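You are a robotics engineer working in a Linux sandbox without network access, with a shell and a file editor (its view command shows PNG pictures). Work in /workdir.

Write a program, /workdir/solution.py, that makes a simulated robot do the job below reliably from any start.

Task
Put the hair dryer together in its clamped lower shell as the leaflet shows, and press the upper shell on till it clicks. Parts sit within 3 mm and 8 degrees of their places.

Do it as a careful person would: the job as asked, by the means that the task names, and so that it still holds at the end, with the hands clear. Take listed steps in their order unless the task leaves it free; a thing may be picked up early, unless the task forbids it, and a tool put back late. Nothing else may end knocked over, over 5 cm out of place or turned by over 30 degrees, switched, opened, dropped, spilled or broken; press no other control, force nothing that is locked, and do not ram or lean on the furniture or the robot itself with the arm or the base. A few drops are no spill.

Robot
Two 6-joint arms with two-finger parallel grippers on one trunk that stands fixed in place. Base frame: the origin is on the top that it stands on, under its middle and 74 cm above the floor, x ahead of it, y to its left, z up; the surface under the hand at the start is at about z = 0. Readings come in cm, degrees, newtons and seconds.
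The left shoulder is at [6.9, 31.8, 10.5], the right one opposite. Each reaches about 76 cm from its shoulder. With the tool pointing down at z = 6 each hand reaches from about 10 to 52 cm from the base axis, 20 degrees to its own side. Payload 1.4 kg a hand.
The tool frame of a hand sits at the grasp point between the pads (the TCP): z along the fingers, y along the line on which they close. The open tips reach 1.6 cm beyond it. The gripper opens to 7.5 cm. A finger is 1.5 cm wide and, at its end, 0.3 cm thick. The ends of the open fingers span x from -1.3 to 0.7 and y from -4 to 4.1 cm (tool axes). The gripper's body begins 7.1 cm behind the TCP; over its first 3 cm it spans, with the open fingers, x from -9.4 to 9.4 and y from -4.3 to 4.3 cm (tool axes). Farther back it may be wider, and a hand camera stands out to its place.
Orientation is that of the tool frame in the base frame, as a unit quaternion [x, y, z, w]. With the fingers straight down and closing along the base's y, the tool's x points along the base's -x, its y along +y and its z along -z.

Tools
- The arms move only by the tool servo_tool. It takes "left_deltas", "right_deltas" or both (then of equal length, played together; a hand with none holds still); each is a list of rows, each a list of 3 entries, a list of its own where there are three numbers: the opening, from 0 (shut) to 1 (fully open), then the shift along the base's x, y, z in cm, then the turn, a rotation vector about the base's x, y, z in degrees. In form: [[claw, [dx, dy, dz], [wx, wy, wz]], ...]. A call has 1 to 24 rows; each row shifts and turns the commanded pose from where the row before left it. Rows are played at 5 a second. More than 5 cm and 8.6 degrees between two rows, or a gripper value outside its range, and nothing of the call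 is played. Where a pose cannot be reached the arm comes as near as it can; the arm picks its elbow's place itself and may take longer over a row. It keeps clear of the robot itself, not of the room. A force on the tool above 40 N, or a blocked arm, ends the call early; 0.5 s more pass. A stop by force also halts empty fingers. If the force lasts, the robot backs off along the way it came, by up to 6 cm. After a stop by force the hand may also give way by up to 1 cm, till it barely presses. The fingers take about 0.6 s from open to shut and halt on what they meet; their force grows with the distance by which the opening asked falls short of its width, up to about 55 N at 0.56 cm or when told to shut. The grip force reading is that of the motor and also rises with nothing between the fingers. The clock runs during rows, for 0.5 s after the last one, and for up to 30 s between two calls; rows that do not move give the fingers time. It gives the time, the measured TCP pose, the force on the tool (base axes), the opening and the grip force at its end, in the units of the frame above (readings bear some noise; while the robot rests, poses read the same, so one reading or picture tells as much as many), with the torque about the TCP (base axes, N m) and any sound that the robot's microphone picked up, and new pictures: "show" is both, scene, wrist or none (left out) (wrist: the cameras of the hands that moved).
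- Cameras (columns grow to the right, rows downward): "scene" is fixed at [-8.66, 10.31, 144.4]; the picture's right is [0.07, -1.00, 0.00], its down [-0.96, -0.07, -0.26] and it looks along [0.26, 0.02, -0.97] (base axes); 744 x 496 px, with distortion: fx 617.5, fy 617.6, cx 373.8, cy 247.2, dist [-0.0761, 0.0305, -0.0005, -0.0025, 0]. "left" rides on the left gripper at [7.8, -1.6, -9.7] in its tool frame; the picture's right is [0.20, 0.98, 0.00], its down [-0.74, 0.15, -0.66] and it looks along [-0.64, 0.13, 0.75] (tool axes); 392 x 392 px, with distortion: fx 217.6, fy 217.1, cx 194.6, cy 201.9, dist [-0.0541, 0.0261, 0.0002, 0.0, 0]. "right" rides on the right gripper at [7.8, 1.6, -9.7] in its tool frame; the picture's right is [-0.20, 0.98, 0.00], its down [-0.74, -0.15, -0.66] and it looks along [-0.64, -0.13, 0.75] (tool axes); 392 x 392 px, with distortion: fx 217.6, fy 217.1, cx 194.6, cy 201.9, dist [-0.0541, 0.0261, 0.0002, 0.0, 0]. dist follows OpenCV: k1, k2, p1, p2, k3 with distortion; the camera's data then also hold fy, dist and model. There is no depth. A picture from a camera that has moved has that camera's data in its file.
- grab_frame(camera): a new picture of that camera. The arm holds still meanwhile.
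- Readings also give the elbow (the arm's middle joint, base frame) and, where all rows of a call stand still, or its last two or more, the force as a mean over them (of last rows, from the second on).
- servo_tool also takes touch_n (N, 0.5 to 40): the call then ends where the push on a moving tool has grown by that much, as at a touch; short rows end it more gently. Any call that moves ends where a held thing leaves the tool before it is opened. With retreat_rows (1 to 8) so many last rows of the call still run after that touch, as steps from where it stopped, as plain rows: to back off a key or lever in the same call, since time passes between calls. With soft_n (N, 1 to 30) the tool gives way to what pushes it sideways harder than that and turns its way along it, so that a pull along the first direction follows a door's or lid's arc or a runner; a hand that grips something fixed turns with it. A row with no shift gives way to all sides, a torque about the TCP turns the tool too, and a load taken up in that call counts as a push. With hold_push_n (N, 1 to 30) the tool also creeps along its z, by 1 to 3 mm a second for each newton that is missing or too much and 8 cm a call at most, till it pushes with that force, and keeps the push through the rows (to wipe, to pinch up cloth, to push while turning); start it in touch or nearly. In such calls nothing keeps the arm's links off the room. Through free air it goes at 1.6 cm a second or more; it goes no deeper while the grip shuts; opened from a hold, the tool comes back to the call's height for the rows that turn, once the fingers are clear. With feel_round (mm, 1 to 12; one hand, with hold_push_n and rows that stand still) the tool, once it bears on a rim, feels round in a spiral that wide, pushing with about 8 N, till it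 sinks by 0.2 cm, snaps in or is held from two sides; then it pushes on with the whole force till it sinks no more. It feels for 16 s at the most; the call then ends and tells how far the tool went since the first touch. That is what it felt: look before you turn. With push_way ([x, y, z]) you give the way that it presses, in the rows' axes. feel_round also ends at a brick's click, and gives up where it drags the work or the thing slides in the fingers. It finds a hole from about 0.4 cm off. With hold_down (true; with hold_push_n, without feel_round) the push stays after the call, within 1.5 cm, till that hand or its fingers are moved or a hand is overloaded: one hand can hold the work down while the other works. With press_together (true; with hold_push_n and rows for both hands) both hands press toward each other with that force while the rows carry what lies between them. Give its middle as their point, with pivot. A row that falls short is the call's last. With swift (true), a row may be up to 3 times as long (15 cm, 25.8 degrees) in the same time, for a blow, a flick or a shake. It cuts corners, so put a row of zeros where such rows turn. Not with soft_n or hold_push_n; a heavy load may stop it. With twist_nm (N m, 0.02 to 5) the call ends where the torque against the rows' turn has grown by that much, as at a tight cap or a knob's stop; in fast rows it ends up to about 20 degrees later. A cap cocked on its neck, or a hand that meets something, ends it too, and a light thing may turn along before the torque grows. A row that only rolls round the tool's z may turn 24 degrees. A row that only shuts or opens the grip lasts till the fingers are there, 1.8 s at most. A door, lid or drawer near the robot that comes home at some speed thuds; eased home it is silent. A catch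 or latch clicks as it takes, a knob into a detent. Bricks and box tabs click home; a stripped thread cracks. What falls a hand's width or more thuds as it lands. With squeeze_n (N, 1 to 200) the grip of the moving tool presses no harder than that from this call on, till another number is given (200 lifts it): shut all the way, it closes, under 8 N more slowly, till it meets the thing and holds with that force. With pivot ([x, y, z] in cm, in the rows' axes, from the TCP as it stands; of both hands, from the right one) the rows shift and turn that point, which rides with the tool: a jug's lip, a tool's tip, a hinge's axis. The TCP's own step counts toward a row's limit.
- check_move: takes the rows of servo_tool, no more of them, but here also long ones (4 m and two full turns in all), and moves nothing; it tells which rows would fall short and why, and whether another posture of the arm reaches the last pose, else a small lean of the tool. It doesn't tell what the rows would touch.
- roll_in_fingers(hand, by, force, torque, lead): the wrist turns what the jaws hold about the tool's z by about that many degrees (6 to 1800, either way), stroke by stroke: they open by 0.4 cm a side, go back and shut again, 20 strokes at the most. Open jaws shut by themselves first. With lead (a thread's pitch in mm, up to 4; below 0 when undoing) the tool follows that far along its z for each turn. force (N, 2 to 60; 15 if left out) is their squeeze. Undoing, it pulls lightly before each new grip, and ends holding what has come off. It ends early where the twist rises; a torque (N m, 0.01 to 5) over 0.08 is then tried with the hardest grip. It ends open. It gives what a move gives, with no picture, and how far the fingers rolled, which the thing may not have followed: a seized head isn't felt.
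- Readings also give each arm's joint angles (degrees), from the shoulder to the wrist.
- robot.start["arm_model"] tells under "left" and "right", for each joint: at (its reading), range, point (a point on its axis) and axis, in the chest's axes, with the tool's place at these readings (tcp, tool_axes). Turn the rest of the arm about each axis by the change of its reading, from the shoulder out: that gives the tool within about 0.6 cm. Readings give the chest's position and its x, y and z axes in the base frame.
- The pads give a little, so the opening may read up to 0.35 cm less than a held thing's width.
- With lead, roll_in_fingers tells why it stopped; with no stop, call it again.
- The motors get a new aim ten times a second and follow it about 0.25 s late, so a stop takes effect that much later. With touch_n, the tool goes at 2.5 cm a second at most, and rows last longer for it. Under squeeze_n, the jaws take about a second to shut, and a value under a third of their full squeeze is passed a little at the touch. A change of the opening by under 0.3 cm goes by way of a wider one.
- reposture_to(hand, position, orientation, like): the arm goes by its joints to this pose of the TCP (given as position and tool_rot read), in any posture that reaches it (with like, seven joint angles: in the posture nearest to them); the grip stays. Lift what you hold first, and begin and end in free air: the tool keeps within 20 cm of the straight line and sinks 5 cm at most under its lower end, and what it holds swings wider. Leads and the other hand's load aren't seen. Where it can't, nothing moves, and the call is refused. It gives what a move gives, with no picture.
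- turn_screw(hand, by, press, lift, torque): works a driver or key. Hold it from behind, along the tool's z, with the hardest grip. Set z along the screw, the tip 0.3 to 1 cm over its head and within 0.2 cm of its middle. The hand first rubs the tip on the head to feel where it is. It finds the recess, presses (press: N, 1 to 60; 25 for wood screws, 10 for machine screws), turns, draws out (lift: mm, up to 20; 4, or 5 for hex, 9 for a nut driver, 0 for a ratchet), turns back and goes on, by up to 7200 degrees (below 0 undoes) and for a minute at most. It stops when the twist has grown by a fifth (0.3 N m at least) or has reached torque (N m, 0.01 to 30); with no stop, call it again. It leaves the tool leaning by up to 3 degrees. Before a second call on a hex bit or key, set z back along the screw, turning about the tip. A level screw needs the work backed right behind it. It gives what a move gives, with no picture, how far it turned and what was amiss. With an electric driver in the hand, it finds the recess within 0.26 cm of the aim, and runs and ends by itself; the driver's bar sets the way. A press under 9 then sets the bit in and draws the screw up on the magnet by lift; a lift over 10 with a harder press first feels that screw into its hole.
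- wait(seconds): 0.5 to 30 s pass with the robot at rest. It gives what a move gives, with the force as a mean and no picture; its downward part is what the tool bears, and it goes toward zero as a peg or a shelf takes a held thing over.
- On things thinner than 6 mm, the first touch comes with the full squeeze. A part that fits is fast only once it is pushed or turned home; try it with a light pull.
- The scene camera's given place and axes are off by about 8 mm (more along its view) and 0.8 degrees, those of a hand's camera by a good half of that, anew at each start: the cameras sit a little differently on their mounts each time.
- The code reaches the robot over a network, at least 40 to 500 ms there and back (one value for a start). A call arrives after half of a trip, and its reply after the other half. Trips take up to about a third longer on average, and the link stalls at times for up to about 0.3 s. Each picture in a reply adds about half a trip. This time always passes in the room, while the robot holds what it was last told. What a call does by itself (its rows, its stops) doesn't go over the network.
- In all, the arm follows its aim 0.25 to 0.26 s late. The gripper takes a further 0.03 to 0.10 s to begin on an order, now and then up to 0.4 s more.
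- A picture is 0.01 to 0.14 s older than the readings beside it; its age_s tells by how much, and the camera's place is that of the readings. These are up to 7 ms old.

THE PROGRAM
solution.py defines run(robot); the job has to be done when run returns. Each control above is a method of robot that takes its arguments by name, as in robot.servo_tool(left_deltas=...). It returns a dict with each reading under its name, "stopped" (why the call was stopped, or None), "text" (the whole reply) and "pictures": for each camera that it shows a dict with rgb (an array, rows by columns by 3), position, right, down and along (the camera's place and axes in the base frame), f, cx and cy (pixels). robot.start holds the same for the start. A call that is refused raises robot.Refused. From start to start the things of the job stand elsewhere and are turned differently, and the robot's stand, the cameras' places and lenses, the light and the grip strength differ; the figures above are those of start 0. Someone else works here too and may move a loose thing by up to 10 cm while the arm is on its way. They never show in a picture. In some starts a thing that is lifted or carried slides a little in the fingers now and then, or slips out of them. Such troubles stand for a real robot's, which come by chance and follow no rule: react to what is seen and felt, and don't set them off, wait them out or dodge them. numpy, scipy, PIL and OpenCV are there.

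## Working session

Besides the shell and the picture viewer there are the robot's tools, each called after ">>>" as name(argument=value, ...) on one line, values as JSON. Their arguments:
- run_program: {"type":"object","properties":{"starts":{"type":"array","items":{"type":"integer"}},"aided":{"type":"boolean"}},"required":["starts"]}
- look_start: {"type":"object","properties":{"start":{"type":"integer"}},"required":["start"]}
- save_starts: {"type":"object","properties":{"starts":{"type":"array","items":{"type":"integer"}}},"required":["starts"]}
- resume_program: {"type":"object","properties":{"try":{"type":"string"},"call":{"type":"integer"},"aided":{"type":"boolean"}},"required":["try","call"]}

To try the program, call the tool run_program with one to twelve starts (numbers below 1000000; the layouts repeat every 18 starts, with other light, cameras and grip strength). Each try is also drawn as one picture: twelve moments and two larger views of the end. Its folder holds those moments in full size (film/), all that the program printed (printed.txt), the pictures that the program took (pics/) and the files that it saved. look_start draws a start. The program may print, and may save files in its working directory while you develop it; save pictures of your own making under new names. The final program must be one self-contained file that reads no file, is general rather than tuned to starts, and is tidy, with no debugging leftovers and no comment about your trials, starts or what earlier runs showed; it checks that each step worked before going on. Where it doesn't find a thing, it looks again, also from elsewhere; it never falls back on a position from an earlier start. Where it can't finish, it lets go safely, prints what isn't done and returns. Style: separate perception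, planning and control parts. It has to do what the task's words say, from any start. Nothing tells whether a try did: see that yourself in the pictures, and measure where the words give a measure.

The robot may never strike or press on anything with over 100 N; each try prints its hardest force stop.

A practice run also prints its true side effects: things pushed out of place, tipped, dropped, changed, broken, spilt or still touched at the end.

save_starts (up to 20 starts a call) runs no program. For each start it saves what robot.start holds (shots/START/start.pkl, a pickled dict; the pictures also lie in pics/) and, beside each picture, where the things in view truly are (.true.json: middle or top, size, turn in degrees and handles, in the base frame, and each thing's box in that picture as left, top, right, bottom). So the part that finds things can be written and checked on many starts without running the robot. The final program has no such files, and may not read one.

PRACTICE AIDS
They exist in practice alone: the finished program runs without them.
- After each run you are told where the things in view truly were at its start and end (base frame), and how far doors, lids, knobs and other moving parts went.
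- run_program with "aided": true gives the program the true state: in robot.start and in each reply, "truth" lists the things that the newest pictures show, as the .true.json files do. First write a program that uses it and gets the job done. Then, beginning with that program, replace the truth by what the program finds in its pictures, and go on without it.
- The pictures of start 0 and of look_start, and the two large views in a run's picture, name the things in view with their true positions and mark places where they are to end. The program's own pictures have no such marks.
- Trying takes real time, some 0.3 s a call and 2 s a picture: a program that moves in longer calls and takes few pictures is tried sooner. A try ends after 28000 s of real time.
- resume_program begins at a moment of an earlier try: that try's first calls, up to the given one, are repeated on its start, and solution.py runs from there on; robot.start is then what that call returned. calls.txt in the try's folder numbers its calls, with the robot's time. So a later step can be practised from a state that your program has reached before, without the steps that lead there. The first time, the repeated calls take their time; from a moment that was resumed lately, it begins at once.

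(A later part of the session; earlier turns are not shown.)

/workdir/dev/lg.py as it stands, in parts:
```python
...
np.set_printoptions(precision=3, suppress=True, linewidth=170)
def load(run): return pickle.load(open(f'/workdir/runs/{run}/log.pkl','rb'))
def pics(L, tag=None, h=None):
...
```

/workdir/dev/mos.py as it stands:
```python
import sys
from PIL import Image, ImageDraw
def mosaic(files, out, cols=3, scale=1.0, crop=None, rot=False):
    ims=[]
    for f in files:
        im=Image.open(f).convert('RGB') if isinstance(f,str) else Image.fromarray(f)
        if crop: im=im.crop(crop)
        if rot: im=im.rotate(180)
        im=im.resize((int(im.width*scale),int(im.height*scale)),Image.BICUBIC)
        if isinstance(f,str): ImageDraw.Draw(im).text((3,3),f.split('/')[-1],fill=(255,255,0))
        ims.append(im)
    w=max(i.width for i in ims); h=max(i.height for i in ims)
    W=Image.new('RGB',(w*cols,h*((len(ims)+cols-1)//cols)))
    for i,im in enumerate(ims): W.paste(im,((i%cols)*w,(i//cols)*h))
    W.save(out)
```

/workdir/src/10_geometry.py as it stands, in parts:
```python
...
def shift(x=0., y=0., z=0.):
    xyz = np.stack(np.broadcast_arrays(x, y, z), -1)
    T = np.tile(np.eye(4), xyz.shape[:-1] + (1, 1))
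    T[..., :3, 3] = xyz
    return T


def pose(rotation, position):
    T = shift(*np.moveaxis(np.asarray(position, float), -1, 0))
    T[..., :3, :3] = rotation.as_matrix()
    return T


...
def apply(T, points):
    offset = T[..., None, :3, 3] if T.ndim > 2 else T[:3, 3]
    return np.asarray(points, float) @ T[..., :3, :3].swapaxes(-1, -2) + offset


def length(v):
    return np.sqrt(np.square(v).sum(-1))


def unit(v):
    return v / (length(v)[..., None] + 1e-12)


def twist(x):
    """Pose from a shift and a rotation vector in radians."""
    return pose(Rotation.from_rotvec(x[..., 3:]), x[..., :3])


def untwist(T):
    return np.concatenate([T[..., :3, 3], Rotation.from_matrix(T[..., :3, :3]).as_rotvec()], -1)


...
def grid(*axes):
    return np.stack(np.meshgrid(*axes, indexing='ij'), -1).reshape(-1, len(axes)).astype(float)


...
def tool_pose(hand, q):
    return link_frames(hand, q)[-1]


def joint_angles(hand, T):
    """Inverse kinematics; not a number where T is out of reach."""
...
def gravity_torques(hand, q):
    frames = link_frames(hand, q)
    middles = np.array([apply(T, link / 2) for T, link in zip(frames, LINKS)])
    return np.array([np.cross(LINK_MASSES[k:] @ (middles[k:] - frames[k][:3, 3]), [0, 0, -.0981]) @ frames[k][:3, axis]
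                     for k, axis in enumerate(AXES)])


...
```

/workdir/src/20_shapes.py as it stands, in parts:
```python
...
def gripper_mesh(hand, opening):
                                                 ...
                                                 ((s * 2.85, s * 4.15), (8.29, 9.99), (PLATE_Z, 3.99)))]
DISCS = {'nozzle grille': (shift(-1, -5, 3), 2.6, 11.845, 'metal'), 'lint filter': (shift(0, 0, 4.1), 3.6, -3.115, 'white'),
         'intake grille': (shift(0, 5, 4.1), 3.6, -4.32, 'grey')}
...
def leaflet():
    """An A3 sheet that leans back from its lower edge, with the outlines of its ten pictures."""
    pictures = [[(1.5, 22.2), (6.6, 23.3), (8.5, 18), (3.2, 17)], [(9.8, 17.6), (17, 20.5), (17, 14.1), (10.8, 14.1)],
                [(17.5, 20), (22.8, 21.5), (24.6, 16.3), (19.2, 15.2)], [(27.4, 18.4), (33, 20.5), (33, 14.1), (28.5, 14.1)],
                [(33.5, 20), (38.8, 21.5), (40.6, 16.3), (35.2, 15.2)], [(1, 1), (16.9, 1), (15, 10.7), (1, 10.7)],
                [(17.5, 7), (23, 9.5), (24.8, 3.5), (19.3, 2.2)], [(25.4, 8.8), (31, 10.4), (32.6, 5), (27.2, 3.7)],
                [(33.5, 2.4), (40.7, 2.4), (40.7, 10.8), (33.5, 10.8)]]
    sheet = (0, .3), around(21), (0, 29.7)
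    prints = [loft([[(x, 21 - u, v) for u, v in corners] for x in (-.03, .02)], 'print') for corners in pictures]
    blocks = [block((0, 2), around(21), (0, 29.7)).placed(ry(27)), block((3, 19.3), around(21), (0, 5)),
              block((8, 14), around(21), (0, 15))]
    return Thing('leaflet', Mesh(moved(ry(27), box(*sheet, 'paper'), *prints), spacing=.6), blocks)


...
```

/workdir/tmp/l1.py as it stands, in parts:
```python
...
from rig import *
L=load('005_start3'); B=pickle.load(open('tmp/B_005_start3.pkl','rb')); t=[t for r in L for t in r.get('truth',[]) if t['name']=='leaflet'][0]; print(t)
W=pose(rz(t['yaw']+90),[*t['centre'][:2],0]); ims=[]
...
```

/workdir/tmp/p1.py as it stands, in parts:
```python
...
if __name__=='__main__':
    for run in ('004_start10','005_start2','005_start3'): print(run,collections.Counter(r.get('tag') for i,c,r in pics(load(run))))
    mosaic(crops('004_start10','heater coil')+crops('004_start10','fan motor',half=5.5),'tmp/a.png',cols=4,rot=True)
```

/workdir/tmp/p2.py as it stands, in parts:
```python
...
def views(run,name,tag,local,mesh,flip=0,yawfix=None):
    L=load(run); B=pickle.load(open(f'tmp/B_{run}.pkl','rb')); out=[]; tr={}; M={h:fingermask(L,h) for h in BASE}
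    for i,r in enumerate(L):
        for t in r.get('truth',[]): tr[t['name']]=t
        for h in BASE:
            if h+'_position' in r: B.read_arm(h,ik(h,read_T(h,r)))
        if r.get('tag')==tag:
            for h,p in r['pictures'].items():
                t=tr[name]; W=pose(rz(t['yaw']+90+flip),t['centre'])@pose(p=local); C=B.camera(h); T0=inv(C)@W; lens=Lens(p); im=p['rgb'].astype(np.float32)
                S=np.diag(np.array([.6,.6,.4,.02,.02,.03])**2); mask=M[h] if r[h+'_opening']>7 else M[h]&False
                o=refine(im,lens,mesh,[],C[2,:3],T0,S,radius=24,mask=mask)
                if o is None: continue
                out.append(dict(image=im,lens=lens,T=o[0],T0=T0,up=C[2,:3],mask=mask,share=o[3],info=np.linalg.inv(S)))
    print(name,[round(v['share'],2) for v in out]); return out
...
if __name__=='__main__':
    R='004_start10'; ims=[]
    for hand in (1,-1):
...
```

```bash
cd /workdir && cat > src/30_vision.py <<'E'
# ======================================================================================================================
# Perception: pictures, and fitting a shape to a picture
# ======================================================================================================================

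class Lens:
    def __init__(self, data):
        self.focal = np.array([data['f'], data.get('fy', data['f'])])
        self.centre = np.array([data['cx'], data['cy']])
        self.distortion = np.array(data.get('dist', np.zeros(5)), float)
        self.size = np.array(data['rgb'].shape[1::-1])

    def _bend(self, x):
        k1, k2, p1, p2, k3 = self.distortion
        r2 = np.minimum((x * x).sum(-1, keepdims=True), 2.5)
        xy = 2 * x[..., :1] * x[..., 1:]
        return x * (1 + r2 * (k1 + r2 * (k2 + r2 * k3))) + xy * [p1, p2] + (r2 + 2 * x * x) * [p2, p1]

    def project(self, points):
        return self._bend(points[..., :2] / np.maximum(points[..., 2:], .01)) * self.focal + self.centre

    def rays(self, uv):
        goal = x = (uv - self.centre) / self.focal
        for _ in range(5):
            x = x + goal - self._bend(x)
        return np.concatenate([x, np.ones_like(x[..., :1])], -1)

    def inside(self, uv, border=2):
        return ((uv >= border) & (uv <= self.size - 1 - border)).all(-1)

    def slopes(self, T, points):
        """Change of the points' pixels (n, 2, 6) with a twist of their frame T."""
        P = apply(T, points)
        g = np.eye(2) * (self.focal / P[:, 2:])[:, None]
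        g = np.concatenate([g, -g @ P[:, :2, None] / P[:, 2:, None]], -1) @ T[:3, :3]
        return np.concatenate([g, np.cross(points[:, None], g)], -1)


def sample(image, uv):
    uv = uv.astype(np.float32)
    return cv2.remap(image, uv[..., 0], uv[..., 1], cv2.INTER_LINEAR, borderMode=cv2.BORDER_REPLICATE)


def tone_of(rgb):
    log = np.log(rgb + 12)
    return np.stack([log.mean(-1), log[..., 0] - log[..., 1], log[..., 1] - log[..., 2]], -1)


def table_tone(rgb, earlier=None):
    """The table's tone in a picture. The blue plates tell where to look for it."""
    tones = tone_of(cv2.blur(rgb.astype(np.float32), (3, 3))[::3, ::3]).reshape(-1, 3)
    tone = tone_of(PAINT_RGB[PAINT['table']]) if earlier is None else earlier
    blue = tones[(length(tones[:, 1:] - tone[1:] + .33) < .16) & (tones[:, 0] > 4.3)]
    if len(blue) > 200:
        tone = np.r_[tone[0], np.median(blue[:, 1:], 0) + .335]
    for _ in range(3):
        alike = tones[(length(tones[:, 1:] - tone[1:]) < .035) & (tones[:, 0] > 4.6)]
        if len(alike) > 500:
            tone = np.r_[np.percentile(alike[:, 0], 60), np.median(alike[:, 1:], 0)]
    return tone


class Picture:
    """A picture with its colours set against the table's, and what is known of where it was taken."""

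    def __init__(self, camera, data, table):
        self.camera, self.lens, self.raw, self.table = camera, Lens(data), data['rgb'], table
        self.pose = self.posture = self.gripper = None
        self.cover = np.full(self.raw.shape[:2], np.inf, np.float32)

    @cached_property
    def rgb(self):
        mean, red_green, green_blue = tone_of(PAINT_RGB[PAINT['table']]) - self.table
        log_gain = np.array([red_green, 0, -green_blue])
        return ((self.raw + 12.) * np.exp(log_gain - log_gain.mean() + mean) - 12).astype(np.float32)

    @cached_property
    def paints(self):
        """For each paint, how likely each pixel is to show it."""
        tones = tone_of(cv2.GaussianBlur(self.raw.astype(np.float32), (0, 0), .6)) - self.table.astype(np.float32)
        odds = np.array([(1 + np.square((tones - mean) / spread).sum(-1) / 8) ** -5.5 / spread.prod()
                         for mean, spread in np.array(list(TONES.values()), np.float32)])
        return np.tensordot(PAINT_TONES, odds / (odds.sum(0) + .5), 1)

    def cover_with_balls(self, centres, radii):
        """Note how near the robot is in each pixel."""
        P = apply(inv(self.pose), centres)
        for k in np.argsort(-P[:, 2]):
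            if P[k, 2] > 1.5 * radii[k] and length(P[k, :2]) < 2 * P[k, 2]:
                radius = 1.1 * self.lens.focal[0] * radii[k] * length(P[k]) / P[k, 2] ** 2 + 2
                cv2.circle(self.cover, self.lens.project(P[k]).astype(int), int(radius), float(P[k, 2]), -1)

    def silhouette(self, solids, margin):
        """Mask of solids that are given in the camera's frame."""
        mask = np.zeros(self.cover.shape, np.uint8)
        for vertices, faces, _ in solids:
            uv = np.clip(self.lens.project(vertices), -3000, 3000).round().astype(np.int32)
            for face in faces[(vertices[faces, 2] > .5).all(1)]:
                cv2.fillConvexPoly(mask, uv[face], 1)
        return cv2.dilate(mask, np.ones((2 * margin + 1,) * 2, np.uint8)) > 0

    def shows(self, points):
        """Which points of the camera's frame are in the picture and not behind an arm."""
        uv = self.lens.project(points)
        column, row = np.moveaxis(np.clip(uv, 0, self.lens.size - 1).astype(int), -1, 0)
        return self.lens.inside(uv, 3) & (points[..., 2] > 2) & (points[..., 2] < self.cover[row, column])


def cast(rays, bodies, up):
    """Depth, body number, paint and light of what each ray (z = 1) meets. Bodies are (mesh, pose in the camera)."""
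    triangles, marks = [], []
    for k, (mesh, T) in enumerate(bodies):
        corners, normals = apply(T, mesh.vertices)[mesh.faces], mesh.normals @ T[:3, :3].T
        front = ((normals * corners[:, 0]).sum(1) < -1e-4) & (corners[..., 2].max(1) > .5)
        triangles.append(corners[front])
        marks.append(np.c_[np.full(front.sum(), k), mesh.paints[front], .6 + .4 * np.clip(normals[front] @ up, -.4, 1)])
    triangles, marks = np.concatenate(triangles), np.concatenate(marks)
    flat = triangles[..., :2] / np.maximum(triangles[..., 2:], 1e-3)
    low, high = flat.min(1), flat.max(1)
    inverse = inv(triangles.swapaxes(1, 2)).astype(np.float32)

    depth, met = np.full(len(rays), np.inf), np.tile([-1., PAINT['table'], 1.], (len(rays), 1))
    tile = np.floor(rays[:, :2] / .16) @ [1, 1000]
    for group in (np.flatnonzero(tile == k) for k in np.unique(tile)):
        near = np.flatnonzero(((low <= rays[group, :2].max(0)) & (high >= rays[group, :2].min(0))).all(1))
        if len(near):
            weights = inverse[near] @ rays[group].T.astype(np.float32)
            nearness = np.where(weights.min(1) >= -1e-6, weights.sum(1), 0)
            hit = nearness.max(0) > 0
            depth[group[hit]], met[group[hit]] = 1 / nearness.max(0)[hit], marks[near[nearness.argmax(0)[hit]]]
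    return depth, met[:, 0].astype(int), met[:, 1].astype(int), met[:, 2]


def thinned(indices, limit):
    return indices[np.linspace(0, len(indices) - 1, min(limit, len(indices))).astype(int)]


class Outline:
    """The points on a mesh's edges that a picture should show, with what lies `gap` pixels to either side."""

    def __init__(self, picture, mesh, T, others, gap, limit):
        self.picture = picture
        front = ((mesh.points - inv(T)[:3, 3])[:, None] * mesh.normals[mesh.sides]).sum(-1) < 0
        edge = (front[:, 0] != front[:, 1]) | mesh.sharp & front[:, 0]
        chosen = thinned(np.flatnonzero(edge & picture.shows(apply(T, mesh.points))), limit)
        self.points, self.runs = mesh.points[chosen], mesh.runs[chosen]
        P, (uv, normal, span) = apply(T, self.points), self.place(T)
        rays = np.concatenate([P / P[:, 2:], *(picture.lens.rays(uv + side * gap * normal) for side in (1, -1))])
        met = cast(rays, [(mesh, T), *others], picture.pose[2, :3])
        depth, owner, paint, light = (values.reshape(3, -1) for values in met)
        seen = ~((owner > 0) & (depth < P[:, 2] - .15)).any(0) & (depth[0] > P[:, 2] - .06) & (span > .4)
        self.points, self.runs, self.weight = self.points[seen], self.runs[seen], np.minimum(span[seen] / 3, 1.5)
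        self.own, self.paint, self.light = owner[1:, seen] == 0, paint[1:, seen], light[1:, seen]

    def place(self, T):
        """Pixel, normal and length in pixels of each piece of edge."""
        uv = self.picture.lens.project(apply(T, self.points))
        run = (self.picture.lens.project(apply(T, self.points + .05 * self.runs)) - uv) / .05
        return uv, unit(run[:, ::-1] * [1, -1]), length(run)

    def match(self, T, reach):
        """For each point: where the picture has such an edge, its normal, the trust in it and the most that can be."""
        uv, normal, _ = self.place(T)
        offsets = np.arange(-reach - 1, reach + 1.01, .5)
        across = uv[:, None] + offsets[:, None] * normal[:, None]
        profile = sum(sample(self.picture.rgb, across + k * normal[:, None, ::-1] * [1, -1]) for k in (-.8, .8)) / 2
        sides = np.where(self.own[..., None], PAINT_RGB[self.paint] * self.light[..., None], [profile[:, -1], profile[:, 0]])
        step, slope = sides[0] - sides[1], profile[:, 2:] - profile[:, :-2]
        alike = (unit(slope - .5 * slope.mean(-1, keepdims=True)) * unit(step - .5 * step.mean(-1, keepdims=True))[:, None]).sum(-1)
        strength = length(slope)
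        before, peak, after = strength[:, :-2], strength[:, 1:-1], strength[:, 2:]
        clear = np.clip(peak / (.25 * length(step)[:, None] + 1e-6), 0, 1.5) * np.clip(alike[:, 1:-1] / .4 - .4, 0, 1)
        merit = (peak >= before) * (peak > after) * (peak > 3) * clear * np.exp(-.5 * (offsets[2:-2] / reach) ** 2)
        best = np.arange(len(uv)), merit.argmax(1)
        bulge = np.minimum(before[best] - 2 * peak[best] + after[best], -1e-6)
        found = offsets[2:-2][best[1]] + np.clip(.25 * (before[best] - after[best]) / bulge, -.5, .5)
        due = self.weight * (length(step) > 14) * self.own.any(0)
        trust = due * (merit[best] > .15) * np.minimum(peak[best] / 14, 1) * np.minimum(2 * clear[best], 1)
        return uv + found[:, None] * normal, normal, trust, due


class Stencil:
    """Probes that a mesh's paints should fill, on its faces and inside its outline, and should not fill outside it."""

    def __init__(self, picture, mesh, T, others):
        self.picture, self.T = picture, T
        middle = apply(T, mesh.middle)
        radius = picture.lens.focal[0] * mesh.radius / max(middle[2], mesh.radius)
        self.gap = np.clip(radius / 10, 1.2, 3.5)
        outline = Outline(picture, mesh, T, others, self.gap, 500)
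        uv, normal, _ = outline.place(T)
        differ = (PAINT_TONES[outline.paint[0]] * PAINT_TONES[outline.paint[1]]).sum(1) == 0
        side, k = np.nonzero(outline.own & (differ | ~outline.own[::-1]))
        self.size = outline.weight[k].sum()
        if len(k) < 10:
            self.size = 0
            return
        side, k = thinned(side, 120), thinned(k, 120)
        inward, weight = self.gap * normal[k] * (1 - 2 * side[:, None]), .6 * outline.weight[k] / outline.weight[k].sum()

        mesh_uv = grid(*(np.linspace(low, high, 15)[1:-1] for low, high in zip(uv.min(0), uv.max(0))))
        rays = picture.lens.rays(mesh_uv)
        depth, owner, paint, _ = cast(rays, [(mesh, T), *others], picture.pose[2, :3])
        on = np.flatnonzero(owner == 0)
        on = on[picture.shows(rays[on] * depth[on, None])]
        self.points = np.concatenate([outline.points[k]] * 2 + [apply(inv(T), rays[on] * depth[on, None])])
        self.uv = np.concatenate([uv[k] + inward, uv[k] - inward, mesh_uv[on]])
        self.paint = np.concatenate([outline.paint[side, k]] * 2 + [paint[on]])
        self.weight = np.r_[weight, -weight, np.full(len(on), .4 / max(len(on), 1))]

    def scores(self, uv):
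        column, row = (np.clip(uv[..., k] + .5, 0, self.picture.lens.size[k] - 1).astype(int) for k in (0, 1))
        return self.picture.paints[self.paint, row, column] @ self.weight

    def search(self, spread, rng):
        """Score and pose of the best place within a covariance, and how many pixels away that is."""
        slopes = self.picture.lens.slopes(self.T, self.points).astype(np.float32)
        values, vectors = np.linalg.eigh(spread)
        root = vectors * np.sqrt(np.maximum(values, 0))
        pixels = (slopes @ root).reshape(-1, 6).astype(np.float32)
        values, vectors = np.linalg.eigh(pixels.T @ pixels / len(self.uv))
        count = int(np.clip(8 * np.sqrt(1 + values / self.gap ** 2).prod(), 100, 5000))
        tries = np.vstack([np.zeros(6), 1.2 * rng.normal(size=(count, 6))])
        for width in (1., .7, .45, .25, None):
            moves = (tries.astype(np.float32) @ pixels.T).reshape(len(tries), -1, 2)
            scores = self.scores(self.uv.astype(np.float32) + moves)
            order = np.argsort(.004 * np.square(tries).sum(1) - scores)
            if width:
                noise = rng.normal(size=(240, 6)) / np.sqrt(2 + 3 * values / (width * self.gap) ** 2) @ vectors.T
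                tries = np.vstack([tries[order[:8]], np.tile(tries[order[:8]], (30, 1)) + noise])
        best = order[0]
        return scores[best], self.T @ twist(root @ tries[best]), length(moves[best]).mean()


@dataclass
class Fit:
    T: np.ndarray            # the mesh's pose in the camera
    information: np.ndarray  # what the picture alone says about a twist of that pose ...
    pull: np.ndarray         # ... and where it would take it
    colours: float           # how well the colours agree, up to 1
    edges: float             # share of the expected edges that are there
    size: float              # how much outline is in view

    @property
    def quality(self):
        return (self.colours + self.edges) / 2


def fit_edges(picture, mesh, others, T, prior, spread, reaches=(3, 2, 1.5, 1.5)):
    """Draw a pose T onto the picture's edges, against a prior pose with that covariance."""
    for k, reach in enumerate(reaches):
        if k % 2 == 0:
            outline = Outline(picture, mesh, T, others, 1.1, 2500)
            if len(outline.points) < 10:
                return None
        goal, normal, trust, due = outline.match(T, reach)
        scale = max(.5, reach / 3.3)
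        for _ in range(3):
            miss = ((goal - picture.lens.project(apply(T, outline.points))) * normal).sum(1)
            weight = trust / (scale ** 2 + miss ** 2) * min(1, 2 / np.sqrt(trust.sum() + 1e-9))
            J = (picture.lens.slopes(T, outline.points) * normal[..., None]).sum(1)
            information, pull = J.T @ (J * weight[:, None]), J.T @ (weight * miss)
            change = np.linalg.solve(spread @ information + np.eye(6), spread @ pull + untwist(inv(T) @ prior))
            T, miss, pull = T @ twist(change), miss - J @ change, pull - information @ change
    stencil = Stencil(picture, mesh, T, others)
    edges = np.minimum(1.5 * trust, due)[abs(miss) < .8].sum() / (due.sum() + 1e-9)
    return Fit(T, information, pull, stencil.scores(stencil.uv) if stencil.size else 0., edges, due.sum())


def fit_colours(picture, mesh, others, T, spread, rng):
    """Score and pose of the best match of a mesh's colours near T."""
    score = -1.
    for share in (1., .15):
        stencil = Stencil(picture, mesh, T, others)
        if not stencil.size:
            break
        score, T, pixels = stencil.search(share * spread, rng)
        if pixels < 3 * stencil.gap:
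            break
    return score, T


# ======================================================================================================================
# Perception: the filter over arms, cameras and things
# ======================================================================================================================

def camera_pose(data):
    return pose(Rotation.from_matrix(np.transpose([data['right'], data['down'], data['along']])), data['position'])


def read_pose(reply, hand):
    return pose(Rotation.from_quat(reply[f'{hand}_tool_rot']), reply[f'{hand}_position'])


def covariance(T, sigmas):
    """Covariance of a twist of T, from spreads in cm and degrees along its parent's axes."""
    root = np.kron(np.eye(2), T[:3, :3].T) * np.multiply(sigmas, [1, 1, 1, DEG, DEG, DEG])
    return root @ root.T


@dataclass
class Posture:
    """An arm's joint readings, the way each joint last moved, and the torque of gravity on it."""
    q: np.ndarray
    way: np.ndarray
    load: np.ndarray


class Belief:
    """Extended Kalman filter. A joint is off from its reading by an offset, sag, play and a passing slack."""
    SLACK = .09

    def __init__(self, start):
        self.x, self.P = np.zeros(0), np.zeros((0, 0))
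        self.index, self.origin, self.holder, self.posture = {}, {}, {}, {}
        for hand in HANDS:
            for term, sigmas in (('offset', [2.] * 6), ('sag', [0, .12, .15, .6, .6, .6]), ('play', [.15] * 6),
                                 ('slack', [self.SLACK] * 6), ('stand', [.2, .2, .3])):
                self._reset((hand, term), np.diag(np.square(sigmas)))
            mount = inv(read_pose(start, hand)) @ camera_pose(start['pictures'][hand])
            self.put((hand, 'mount'), mount, [.5, .5, .5, .6, .6, .6])
        self.put('scene', camera_pose(start['pictures']['scene']), [.8, .8, 1.2, .7, .7, .7])

    def _reset(self, key, spread):
        if key not in self.index:
            self.index[key] = np.arange(len(spread)) + len(self.x)
            self.x, self.P = np.pad(self.x, (0, len(spread))), np.pad(self.P, (0, len(spread)))
        at = self.index[key]
        self.x[at], self.P[at], self.P[:, at] = 0, 0, 0
        self.P[np.ix_(at, at)] = spread

    def put(self, key, T, sigmas, holder=None):
        """Start afresh with a body at T, on the table or in a hand."""
        self._reset(key, covariance(T, sigmas))
        self.origin[key], self.holder[key] = T, holder

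    def loosen(self, key, sigmas):
        """Allow for a body having moved by about that much along its parent's axes."""
        self.P[np.ix_(self.index[key], self.index[key])] += covariance(self.local(key), sigmas)

    def read(self, hand, q):
        old = self.posture.get(hand)
        way = np.clip(old.way + (q - old.q) / .25, -1, 1) if old else np.zeros(6)
        self.assume(hand, Posture(q, way, gravity_torques(hand, q)))

    def assume(self, hand, posture):
        change = abs(posture.q - self.posture.get(hand, posture).q)
        at, kept = self.index[hand, 'slack'], np.exp(-change / 6 - change.max() / 30)
        self.x[at] *= kept
        self.P[at] *= kept[:, None]
        self.P[:, at] *= kept
        self.P[at, at] += self.SLACK ** 2 * (1 - kept ** 2)
        self.posture[hand] = posture

    def _value(self, key, x):
        return (self.x if x is None else x)[..., self.index[key]]

    def joint_error(self, hand, load, x=None):
        offset, sag, play, slack = (self._value((hand, term), x) for term in ('offset', 'sag', 'play', 'slack'))
        return offset + sag * load + play * self.posture[hand].way + slack

    def joints(self, hand, x=None):
        return self.posture[hand].q + self.joint_error(hand, self.posture[hand].load, x)

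    def tool(self, hand, x=None):
        return shift(*np.moveaxis(self._value((hand, 'stand'), x), -1, 0)) @ tool_pose(hand, self.joints(hand, x))

    def readings_for(self, hand, T):
        """The joint readings at which the tool truly is at T."""
        q = joint_angles(hand, shift(*-self._value((hand, 'stand'), None)) @ T)
        return q - self.joint_error(hand, gravity_torques(hand, q))

    def local(self, key, x=None):
        return self.origin[key] @ twist(self._value(key, x))

    def body(self, key, x=None):
        return self.tool(self.holder[key], x) @ self.local(key, x) if self.holder[key] else self.local(key, x)

    def camera(self, name, x=None):
        return self.tool(name, x) @ self.local((name, 'mount'), x) if name in HANDS else self.local(name, x)

    def linearise(self, relation):
        """A pose that depends on the state, and the change of its twist with the state."""
        T = relation(self.x)
        return T, untwist(inv(T) @ relation(self.x + 1e-4 * np.eye(len(self.x)))).T * 1e4

    def predict(self, relation):
        T, G = self.linearise(relation)
        return T, G @ self.P @ G.T

    def absorb(self, relation, T, information, pull=np.zeros(6)):
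        """Take in a measurement of such a pose."""
        before = self.x
        for _ in range(2):
            predicted, G = self.linearise(relation)
            gain = self.P @ G.T @ inv(np.eye(6) + information @ G @ self.P @ G.T)
            self.x = before + gain @ (pull - information @ (untwist(inv(T) @ predicted) - G @ (self.x - before)))
        self.P = self.P - gain @ information @ G @ self.P
        self.P = (self.P + self.P.T) / 2

    def hand_over(self, key, holder):
        """From now on a body moves with that hand, or with none."""
        T, G = self.linearise(lambda x: inv(self.tool(holder, x)) @ self.body(key, x) if holder else self.body(key, x))
        change = np.eye(len(self.x))
        change[self.index[key]] = G
        self.P, self.x[self.index[key]] = change @ self.P @ change.T, 0
        self.origin[key], self.holder[key] = T, holder


E
cat > build.sh <<'E'
#!/bin/bash
# ./build.sh [driver]: concatenates src into dev/sol.py; solution.py is the plain program, or a dev wrapper around it
cd /workdir && cat src/*.py > dev/sol.py
if [ -z "$1" ]; then cp dev/sol.py solution.py; else
 n=sol_$(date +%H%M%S); mkdir -p dev/v; cp dev/sol.py dev/v/$n.py
 printf "import sys; sys.path[:0] = ['/workdir/dev', '/workdir/dev/v']\nimport $n as S, trace_\ndef run(robot): trace_.drive(S, robot, '$1', ${2:-None})\n" > solution.py
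fi
E
chmod +x build.sh; cat src/*.py > dev/sol.py; cat > tmp/e2.py <<'E'
import sys,time,pickle; sys.path.insert(0,'dev')
from sol import *
from mos import mosaic
np.set_printoptions(precision=2, suppress=True, linewidth=170)
rng=np.random.default_rng(0); ims=[]
for run in ('004_start10','005_start2','005_start3'):
    L=pickle.load(open(f'runs/{run}/log.pkl','rb')); B=Belief(L[0]); n=[t for t in L[0]['truth'] if t['name']=='nozzle grille'][0]['centre']
    B.put('fix',shift(n[0]+9,n[1]-19.6,0),[1,1,.02,.02,.02,1]); tone={}
    for i,r in enumerate(L):
        for h in HANDS:
            if h+'_position' in r: B.read(h,joint_angles(h,read_pose(r,h)))
        for h,p in r.get('pictures',{}).items():
            if h=='scene' or r.get('tag') not in ('fix','grip'): continue
            tone[h]=table_tone(p['rgb'],tone.get(h)); pic=Picture(h,p,tone[h]); pic.pose=B.camera(h); g=gripper_mesh(h,r[h+'_opening']); t=time.time()
            if r['tag']=='grip':
                rel=lambda x: inv(B.local((h,'mount'),x)); T0,S=B.predict(rel); m,oth=g,[]
            else:
                rel=lambda x: inv(B.camera(h,x))@B.body('fix',x); T0,S=B.predict(rel); m,oth=LOWER_SHELL.mesh,[(g,inv(B.local((h,'mount'))))]
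            sc,T=fit_colours(pic,m,oth,T0,S,rng); f=fit_edges(pic,m,oth,T,T0,S); e=untwist(inv(T0)@f.T); B.absorb(rel,f.T,f.information,f.pull)
            if run!='004_start10' or i%6==0 or r['tag']=='grip': print(i,h,r['tag'],tone[h],'%.2f col %.2f edge %.2f n %d'%(sc,f.colours,f.edges,f.size),e[:3],e[3:]/DEG,'chi',(e@np.linalg.solve(S,e)).round(1),round(time.time()-t,2))
    for k,i in B.index.items():
        if k[1]!='slack': s=[1,1,1,57.3,57.3,57.3] if k in B.origin else 1; print(k,B.x[i]*s,np.sqrt(np.diag(B.P)[i])*s)
E
python tmp/e2.py
```

```text
2 left grip [5.23 0.01 0.18] 0.64 col 0.63 edge 0.92 n 218 [-0.54 -0.47  0.32] [-0.21 -0.19  0.08] chi 2.8 0.18
3 left grip [5.26 0.01 0.18] 0.62 col 0.62 edge 0.88 n 207 [-0. -0.  0.] [-0.03 -0.06 -0.08] chi 0.2 0.12
4 left grip [5.32 0.01 0.18] 0.69 col 0.68 edge 0.88 n 186 [-0. -0. -0.] [-0.02 -0.04 -0.03] chi 0.2 0.12
5 left grip [5.24 0.01 0.18] 0.79 col 0.78 edge 0.82 n 159 [ 0.01  0.   -0.  ] [0.04 0.01 0.08] chi 1.0 0.11
6 left grip [5.29 0.01 0.18] 0.75 col 0.74 edge 0.06 n 87 [-0.  0. -0.] [-0.01 -0.01  0.  ] chi 0.4 0.13
9 right grip [4.97 0.04 0.22] 0.39 col 0.42 edge 0.79 n 264 [ 0.53  0.32 -0.73] [-0.19 -0.08  0.21] chi 3.9 0.17
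10 right grip [5.04 0.04 0.22] 0.36 col 0.36 edge 0.78 n 279 [-0.  0.  0.] [ 0.04 -0.07  0.07] chi 0.4 0.19
11 right grip [4.97 0.04 0.22] 0.41 col 0.40 edge 0.84 n 228 [ 0.  0. -0.] [ 0.04 -0.02  0.04] chi 0.9 0.17
12 right grip [5.06 0.04 0.22] 0.54 col 0.53 edge 0.77 n 176 [ 0.01 -0.   -0.  ] [-0.03  0.01 -0.05] chi 0.6 0.16
13 right grip [5.11 0.04 0.22] 0.41 col 0.41 edge 0.09 n 89 [-0.  0. -0.] [ 0.03 -0.01  0.03] chi 0.5 0.16
18 left fix [5.1  0.01 0.2 ] 0.93 col 0.88 edge 0.81 n 1179 [-0.1   0.32 -0.12] [ 0.12  0.53 -0.1 ] chi 3.5 0.21
24 left fix [5.19 0.01 0.19] 0.87 col 0.88 edge 0.80 n 1148 [-0.07  0.07  0.  ] [0.08 0.06 0.03] chi 2.8 0.2
30 left fix [5.29 0.01 0.18] 0.95 col 0.94 edge 0.75 n 1021 [0.04 0.07 0.1 ] [ 0.06 -0.17  0.02] chi 3.6 0.21
36 left fix [5.13 0.01 0.2 ] 0.89 col 0.86 edge 0.84 n 1367 [-0.01 -0.06 -0.03] [-0.04  0.04 -0.04] chi 1.1 0.21
42 left fix [5.14 0.01 0.2 ] 0.85 col 0.86 edge 0.80 n 1272 [-0.02 -0.05 -0.  ] [-0.07  0.02  0.06] chi 1.6 0.21
48 left fix [5.09 0.01 0.2 ] 0.93 col 0.93 edge 0.73 n 1603 [-0.09 -0.1  -0.07] [-0.07  0.14 -0.05] chi 4.4 0.14
('left', 'offset') [-0.18 -0.2  -0.93  0.05  0.35 -0.3 ] [0.8  0.12 0.42 0.27 0.04 0.1 ]
('left', 'sag') [ 0.    0.01  0.1   0.39  0.08 -0.57] [0.   0.02 0.07 0.08 0.13 0.39]
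('left', 'play') [-0.17 -0.04 -0.01 -0.   -0.05  0.  ] [0.02 0.03 0.02 0.02 0.02 0.02]
('left', 'stand') [-0.01  0.   -0.01] [0.2  0.2  0.12]
('left', 'mount') [ 0.59 -0.06 -0.56  0.28 -0.02 -0.  ] [0.02 0.01 0.01 0.04 0.07 0.07]
('right', 'offset') [-0. -0. -0. -0. -0. -0.] [2. 2. 2. 2. 2. 2.]
('right', 'sag') [ 0. -0. -0. -0. -0. -0.] [0.   0.12 0.15 0.6  0.6  0.6 ]
('right', 'play') [-0. -0. -0. -0. -0. -0.] [0.15 0.15 0.15 0.15 0.15 0.15]
('right', 'stand') [-0. -0. -0.] [0.2 0.2 0.3]
('right', 'mount') [-0.22 -0.    0.94  0.14  0.09 -0.32] [0.02 0.02 0.01 0.12 0.08 0.07]
scene [-0. -0. -0. -0. -0. -0.] [0.8  1.17 0.85 0.7  0.7  0.7 ]
fix [ 0.24 -0.01  0.    0.    0.01 -0.07] [0.21 0.45 0.02 0.02 0.02 0.8 ]
2 left grip [5.19 0.02 0.15] 0.55 col 0.53 edge 0.92 n 218 [-0.09 -0.36  0.06] [ 0.03  0.51 -0.45] chi 2.1 0.12
3 left grip [5.14 0.02 0.15] 0.53 col 0.53 edge 0.88 n 215 [-0.01 -0.    0.  ] [-0.02 -0.05 -0.06] chi 0.4 0.13
4 left grip [5.22 0.02 0.15] 0.58 col 0.57 edge 0.93 n 195 [ 0. -0.  0.] [-0.05 -0.01 -0.08] chi 0.6 0.15
5 left grip [5.18 0.02 0.15] 0.65 col 0.64 edge 0.09 n 85 [-0. -0.  0.] [-0.02 -0.02 -0.04] chi 0.4 0.12
8 right grip [5.08 0.03 0.18] 0.27 col 0.26 edge 0.91 n 224 [-0.08 -0.49  0.08] [ 0.95 -0.29  0.25] chi 3.4 0.13
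9 right grip [5.14 0.03 0.17] 0.23 col 0.23 edge 0.80 n 209 [ 0.  0. -0.] [ 0.04 -0.04  0.07] chi 0.4 0.12
10 right grip [5.13 0.03 0.17] 0.34 col 0.33 edge 0.70 n 201 [ 0.01 -0.01 -0.01] [-0.02 -0.01 -0.15] chi 1.6 0.12
11 right grip [5.11 0.03 0.18] 0.33 col 0.32 edge 0.13 n 84 [-0.01 -0.   -0.  ] [ 0.02 -0.01  0.  ] chi 0.6 0.11
13 left fix [5.12 0.02 0.15] 0.93 col 0.90 edge 0.74 n 1286 [-0.65 -0.22 -0.43] [ 0.02  2.24 -0.94] chi 1.0 0.22
14 left fix [5.16 0.02 0.16] 0.89 col 0.85 edge 0.80 n 1059 [ 0.35  0.15 -0.2 ] [ 0.36 -0.17  0.09] chi 1.6 0.21
15 left fix [5.11 0.02 0.15] 0.84 col 0.82 edge 0.82 n 949 [ 0.12 -0.02  0.15] [-0.01 -0.09  0.08] chi 1.6 0.2
16 left fix [5.22 0.03 0.15] 0.85 col 0.86 edge 0.82 n 957 [0.01 0.03 0.03] [-0.    0.    0.07] chi 0.6 0.2
17 left fix [5.11 0.03 0.16] 0.88 col 0.87 edge 0.82 n 1054 [0.18 0.07 0.13] [-0.09 -0.17  0.13] chi 3.6 0.21
18 left fix [5.19 0.03 0.16] 0.93 col 0.90 edge 0.75 n 1122 [-0.06  0.08 -0.  ] [0.09 0.09 0.05] chi 1.3 0.2
19 left fix [5.11 0.02 0.16] 0.93 col 0.91 edge 0.79 n 1305 [ 0.04 -0.05  0.13] [-0.13 -0.18 -0.03] chi 1.5 0.21
21 left fix [5.2  0.02 0.15] 0.89 col 0.88 edge 0.78 n 1270 [ 0.05  0.18 -0.04] [0.05 0.04 0.36] chi 4.2 0.21
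27 right fix [5.34 0.03 0.16] 0.87 col 0.89 edge 0.75 n 710 [-0.88  1.34  0.13] [ 0.87 -2.26  2.3 ] chi 3.3 0.2
28 right fix [5.38 0.03 0.16] 0.85 col 0.82 edge 0.70 n 661 [ 0.14 -0.13  0.  ] [-0.16 -0.25 -0.11] chi 0.6 0.2
29 right fix [5.35 0.03 0.16] 0.88 col 0.85 edge 0.70 n 732 [ 0.26 -0.23  0.01] [-0.04 -0.14 -0.34] chi 3.2 0.2
30 right fix [5.27 0.03 0.16] 0.86 col 0.83 edge 0.72 n 782 [0.19 0.01 0.21] [-0.13 -0.21 -0.45] chi 4.1 0.21
31 right fix [5.22 0.03 0.16] 0.86 col 0.85 edge 0.78 n 753 [ 0.46 -0.12  0.09] [ 0.13 -0.13 -0.5 ] chi 2.5 0.2
32 right fix [5.21 0.03 0.16] 0.90 col 0.88 edge 0.79 n 979 [-0.01 -0.06  0.08] [-0.02 -0.02  0.09] chi 1.8 0.2
('left', 'offset') [-0.37 -0.45 -0.98 -1.2  -0.23  0.52] [0.36 0.4  0.91 0.59 0.1  0.24]
('left', 'sag') [ 0.    0.02  0.03  0.29  0.31 -0.08] [0.   0.05 0.13 0.21 0.38 0.57]
('left', 'play') [-0.1  -0.04 -0.04 -0.06 -0.06 -0.  ] [0.05 0.07 0.06 0.06 0.05 0.05]
('left', 'stand') [-0.07  0.14 -0.14] [0.19 0.17 0.25]
('left', 'mount') [ 0.48 -0.07 -0.07 -0.44 -0.47  0.41] [0.02 0.02 0.01 0.09 0.1  0.09]
('right', 'offset') [-1.58  0.79 -0.82  1.46  0.75 -1.11] [0.33 0.63 0.96 0.46 0.18 0.31]
('right', 'sag') [ 0.    0.02  0.01  0.25  0.73 -0.34] [0.   0.06 0.13 0.37 0.34 0.56]
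('right', 'play') [-0.21 -0.05 -0.03  0.01 -0.06  0.06] [0.06 0.07 0.08 0.08 0.06 0.07]
('right', 'stand') [ 0.04 -0.13  0.29] [0.19 0.17 0.2 ]
('right', 'mount') [ 0.3   0.02 -0.17  0.46  0.77  0.46] [0.02 0.02 0.01 0.1  0.1  0.09]
scene [0. 0. 0. 0. 0. 0.] [0.8  1.16 0.86 0.7  0.7  0.7 ]
fix [ 0.77 -0.29 -0.   -0.    0.   -0.65] [0.18 0.23 0.02 0.02 0.02 0.32]
2 left grip [ 5.29 -0.01  0.16] 0.53 col 0.52 edge 0.92 n 224 [-0.61  0.15  0.04] [-0.42 -0.25  0.01] chi 2.0 0.13
3 left grip [ 5.24 -0.01  0.16] 0.53 col 0.52 edge 0.88 n 213 [ 0. -0.  0.] [-0.04 -0.06 -0.1 ] chi 0.5 0.13
4 left grip [ 5.12 -0.01  0.16] 0.60 col 0.60 edge 0.87 n 194 [ 0.01 -0.   -0.  ] [-0.02  0.   -0.  ] chi 0.7 0.13
5 left grip [ 5.17 -0.01  0.16] 0.61 col 0.59 edge 0.16 n 84 [-0.01 -0.   -0.  ] [-0.04  0.   -0.03] chi 0.7 0.11
8 right grip [5.36 0.01 0.16] 0.47 col 0.44 edge 0.90 n 212 [-0.14 -0.32  0.46] [0.82 0.   0.31] chi 3.3 0.11
9 right grip [5.35 0.01 0.16] 0.46 col 0.45 edge 0.85 n 200 [-0. -0.  0.] [-0.01 -0.07  0.  ] chi 0.3 0.11
10 right grip [5.32 0.01 0.16] 0.52 col 0.52 edge 0.83 n 168 [ 0.   -0.01 -0.  ] [-0.01 -0.02 -0.08] chi 0.4 0.09
11 right grip [5.33 0.01 0.17] 0.39 col 0.38 edge 0.06 n 71 [-0.  0.  0.] [0.03 0.01 0.03] chi 0.4 0.08
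13 left fix [ 5.22 -0.01  0.16] 0.92 col 0.90 edge 0.77 n 1277 [-0.44 -0.61  0.14] [-2.1   2.47  0.55] chi 2.4 0.18
14 left fix [ 5.07 -0.    0.17] 0.89 col 0.86 edge 0.80 n 1076 [ 0.32  0.03 -0.1 ] [ 0.07 -0.23  0.  ] chi 1.6 0.25
15 left fix [ 5.05 -0.    0.17] 0.83 col 0.83 edge 0.83 n 941 [ 0.01 -0.09  0.08] [-0.11  0.11  0.01] chi 1.6 0.2
16 left fix [ 5.09 -0.    0.17] 0.88 col 0.85 edge 0.82 n 950 [-0.02  0.07  0.  ] [0.07 0.06 0.05] chi 0.6 0.22
17 left fix [ 5.01 -0.    0.17] 0.93 col 0.91 edge 0.84 n 1029 [0.09 0.15 0.09] [ 0.1  -0.    0.14] chi 2.7 0.23
18 left fix [ 5.07 -0.    0.17] 0.89 col 0.87 edge 0.82 n 1195 [0.09 0.36 0.05] [ 0.27 -0.    0.32] chi 4.0 0.22
19 left fix [ 5.13 -0.01  0.17] 0.92 col 0.90 edge 0.76 n 1030 [-0.2  -0.1  -0.01] [ 0.09  0.1  -0.25] chi 5.0 0.21
21 left fix [ 5.17 -0.01  0.16] 0.87 col 0.87 edge 0.75 n 1070 [0.14 0.14 0.11] [ 0.   -0.22  0.13] chi 4.5 0.16
27 right fix [5.31 0.02 0.16] 0.87 col 0.88 edge 0.82 n 1016 [-0.78  0.05 -0.22] [-0.16  0.69  0.53] chi 0.2 0.16
28 right fix [5.36 0.02 0.16] 0.86 col 0.79 edge 0.81 n 848 [ 0.14 -0.05  0.28] [ 0.06 -0.31 -0.13] chi 1.0 0.18
29 right fix [5.42 0.02 0.16] 0.92 col 0.89 edge 0.80 n 1023 [ 0.06 -0.14 -0.31] [-0.33 -0.03 -0.12] chi 3.8 0.18
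30 right fix [5.42 0.02 0.16] 0.79 col 0.74 edge 0.66 n 813 [-0.07  0.22  0.03] [0.06 0.22 0.13] chi 4.5 0.18
31 right fix [5.41 0.01 0.15] 0.87 col 0.80 edge 0.59 n 1043 [ 0.05 -0.03 -0.  ] [-0.04 -0.13 -0.08] chi 0.5 0.14
32 right fix [5.4  0.01 0.15] 0.91 col 0.90 edge 0.70 n 883 [ 0.05 -0.21 -0.14] [-0.31 -0.05 -0.09] chi 2.8 0.14
('left', 'offset') [-0.64  0.07 -0.9  -1.51  2.22 -0.23] [0.36 0.46 0.95 0.53 0.09 0.21]
('left', 'sag') [ 0.   -0.01  0.05  0.41  0.36 -0.23] [0.   0.05 0.13 0.21 0.33 0.55]
('left', 'play') [-0.07 -0.02 -0.03 -0.03 -0.06  0.05] [0.05 0.06 0.05 0.05 0.05 0.05]
('left', 'stand') [-0.04 -0.04  0.07] [0.19 0.17 0.23]
('left', 'mount') [ 0.05 -0.37 -0.45  0.34 -0.27 -0.13] [0.02 0.01 0.01 0.07 0.09 0.08]
('right', 'offset') [-0.63 -0.28 -0.04 -0.99  0.14  0.31] [0.33 0.79 0.99 0.38 0.19 0.28]
('right', 'sag') [ 0.    0.05  0.07 -0.01 -0.21 -0.02] [0.   0.07 0.13 0.38 0.46 0.58]
('right', 'play') [-0.04 -0.12  0.01  0.02 -0.06  0.03] [0.05 0.06 0.05 0.06 0.07 0.06]
('right', 'stand') [0.01 0.04 0.25] [0.19 0.17 0.19]
('right', 'mount') [ 0.12  0.18 -0.49  0.11  0.73  0.31] [0.02 0.02 0.01 0.09 0.1  0.1 ]
scene [0. 0. 0. 0. 0. 0.] [0.8  1.16 0.85 0.7  0.7  0.7 ]
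fix [ 0.92 -0.03 -0.    0.    0.   -0.23] [0.18 0.27 0.02 0.02 0.02 0.33]
```

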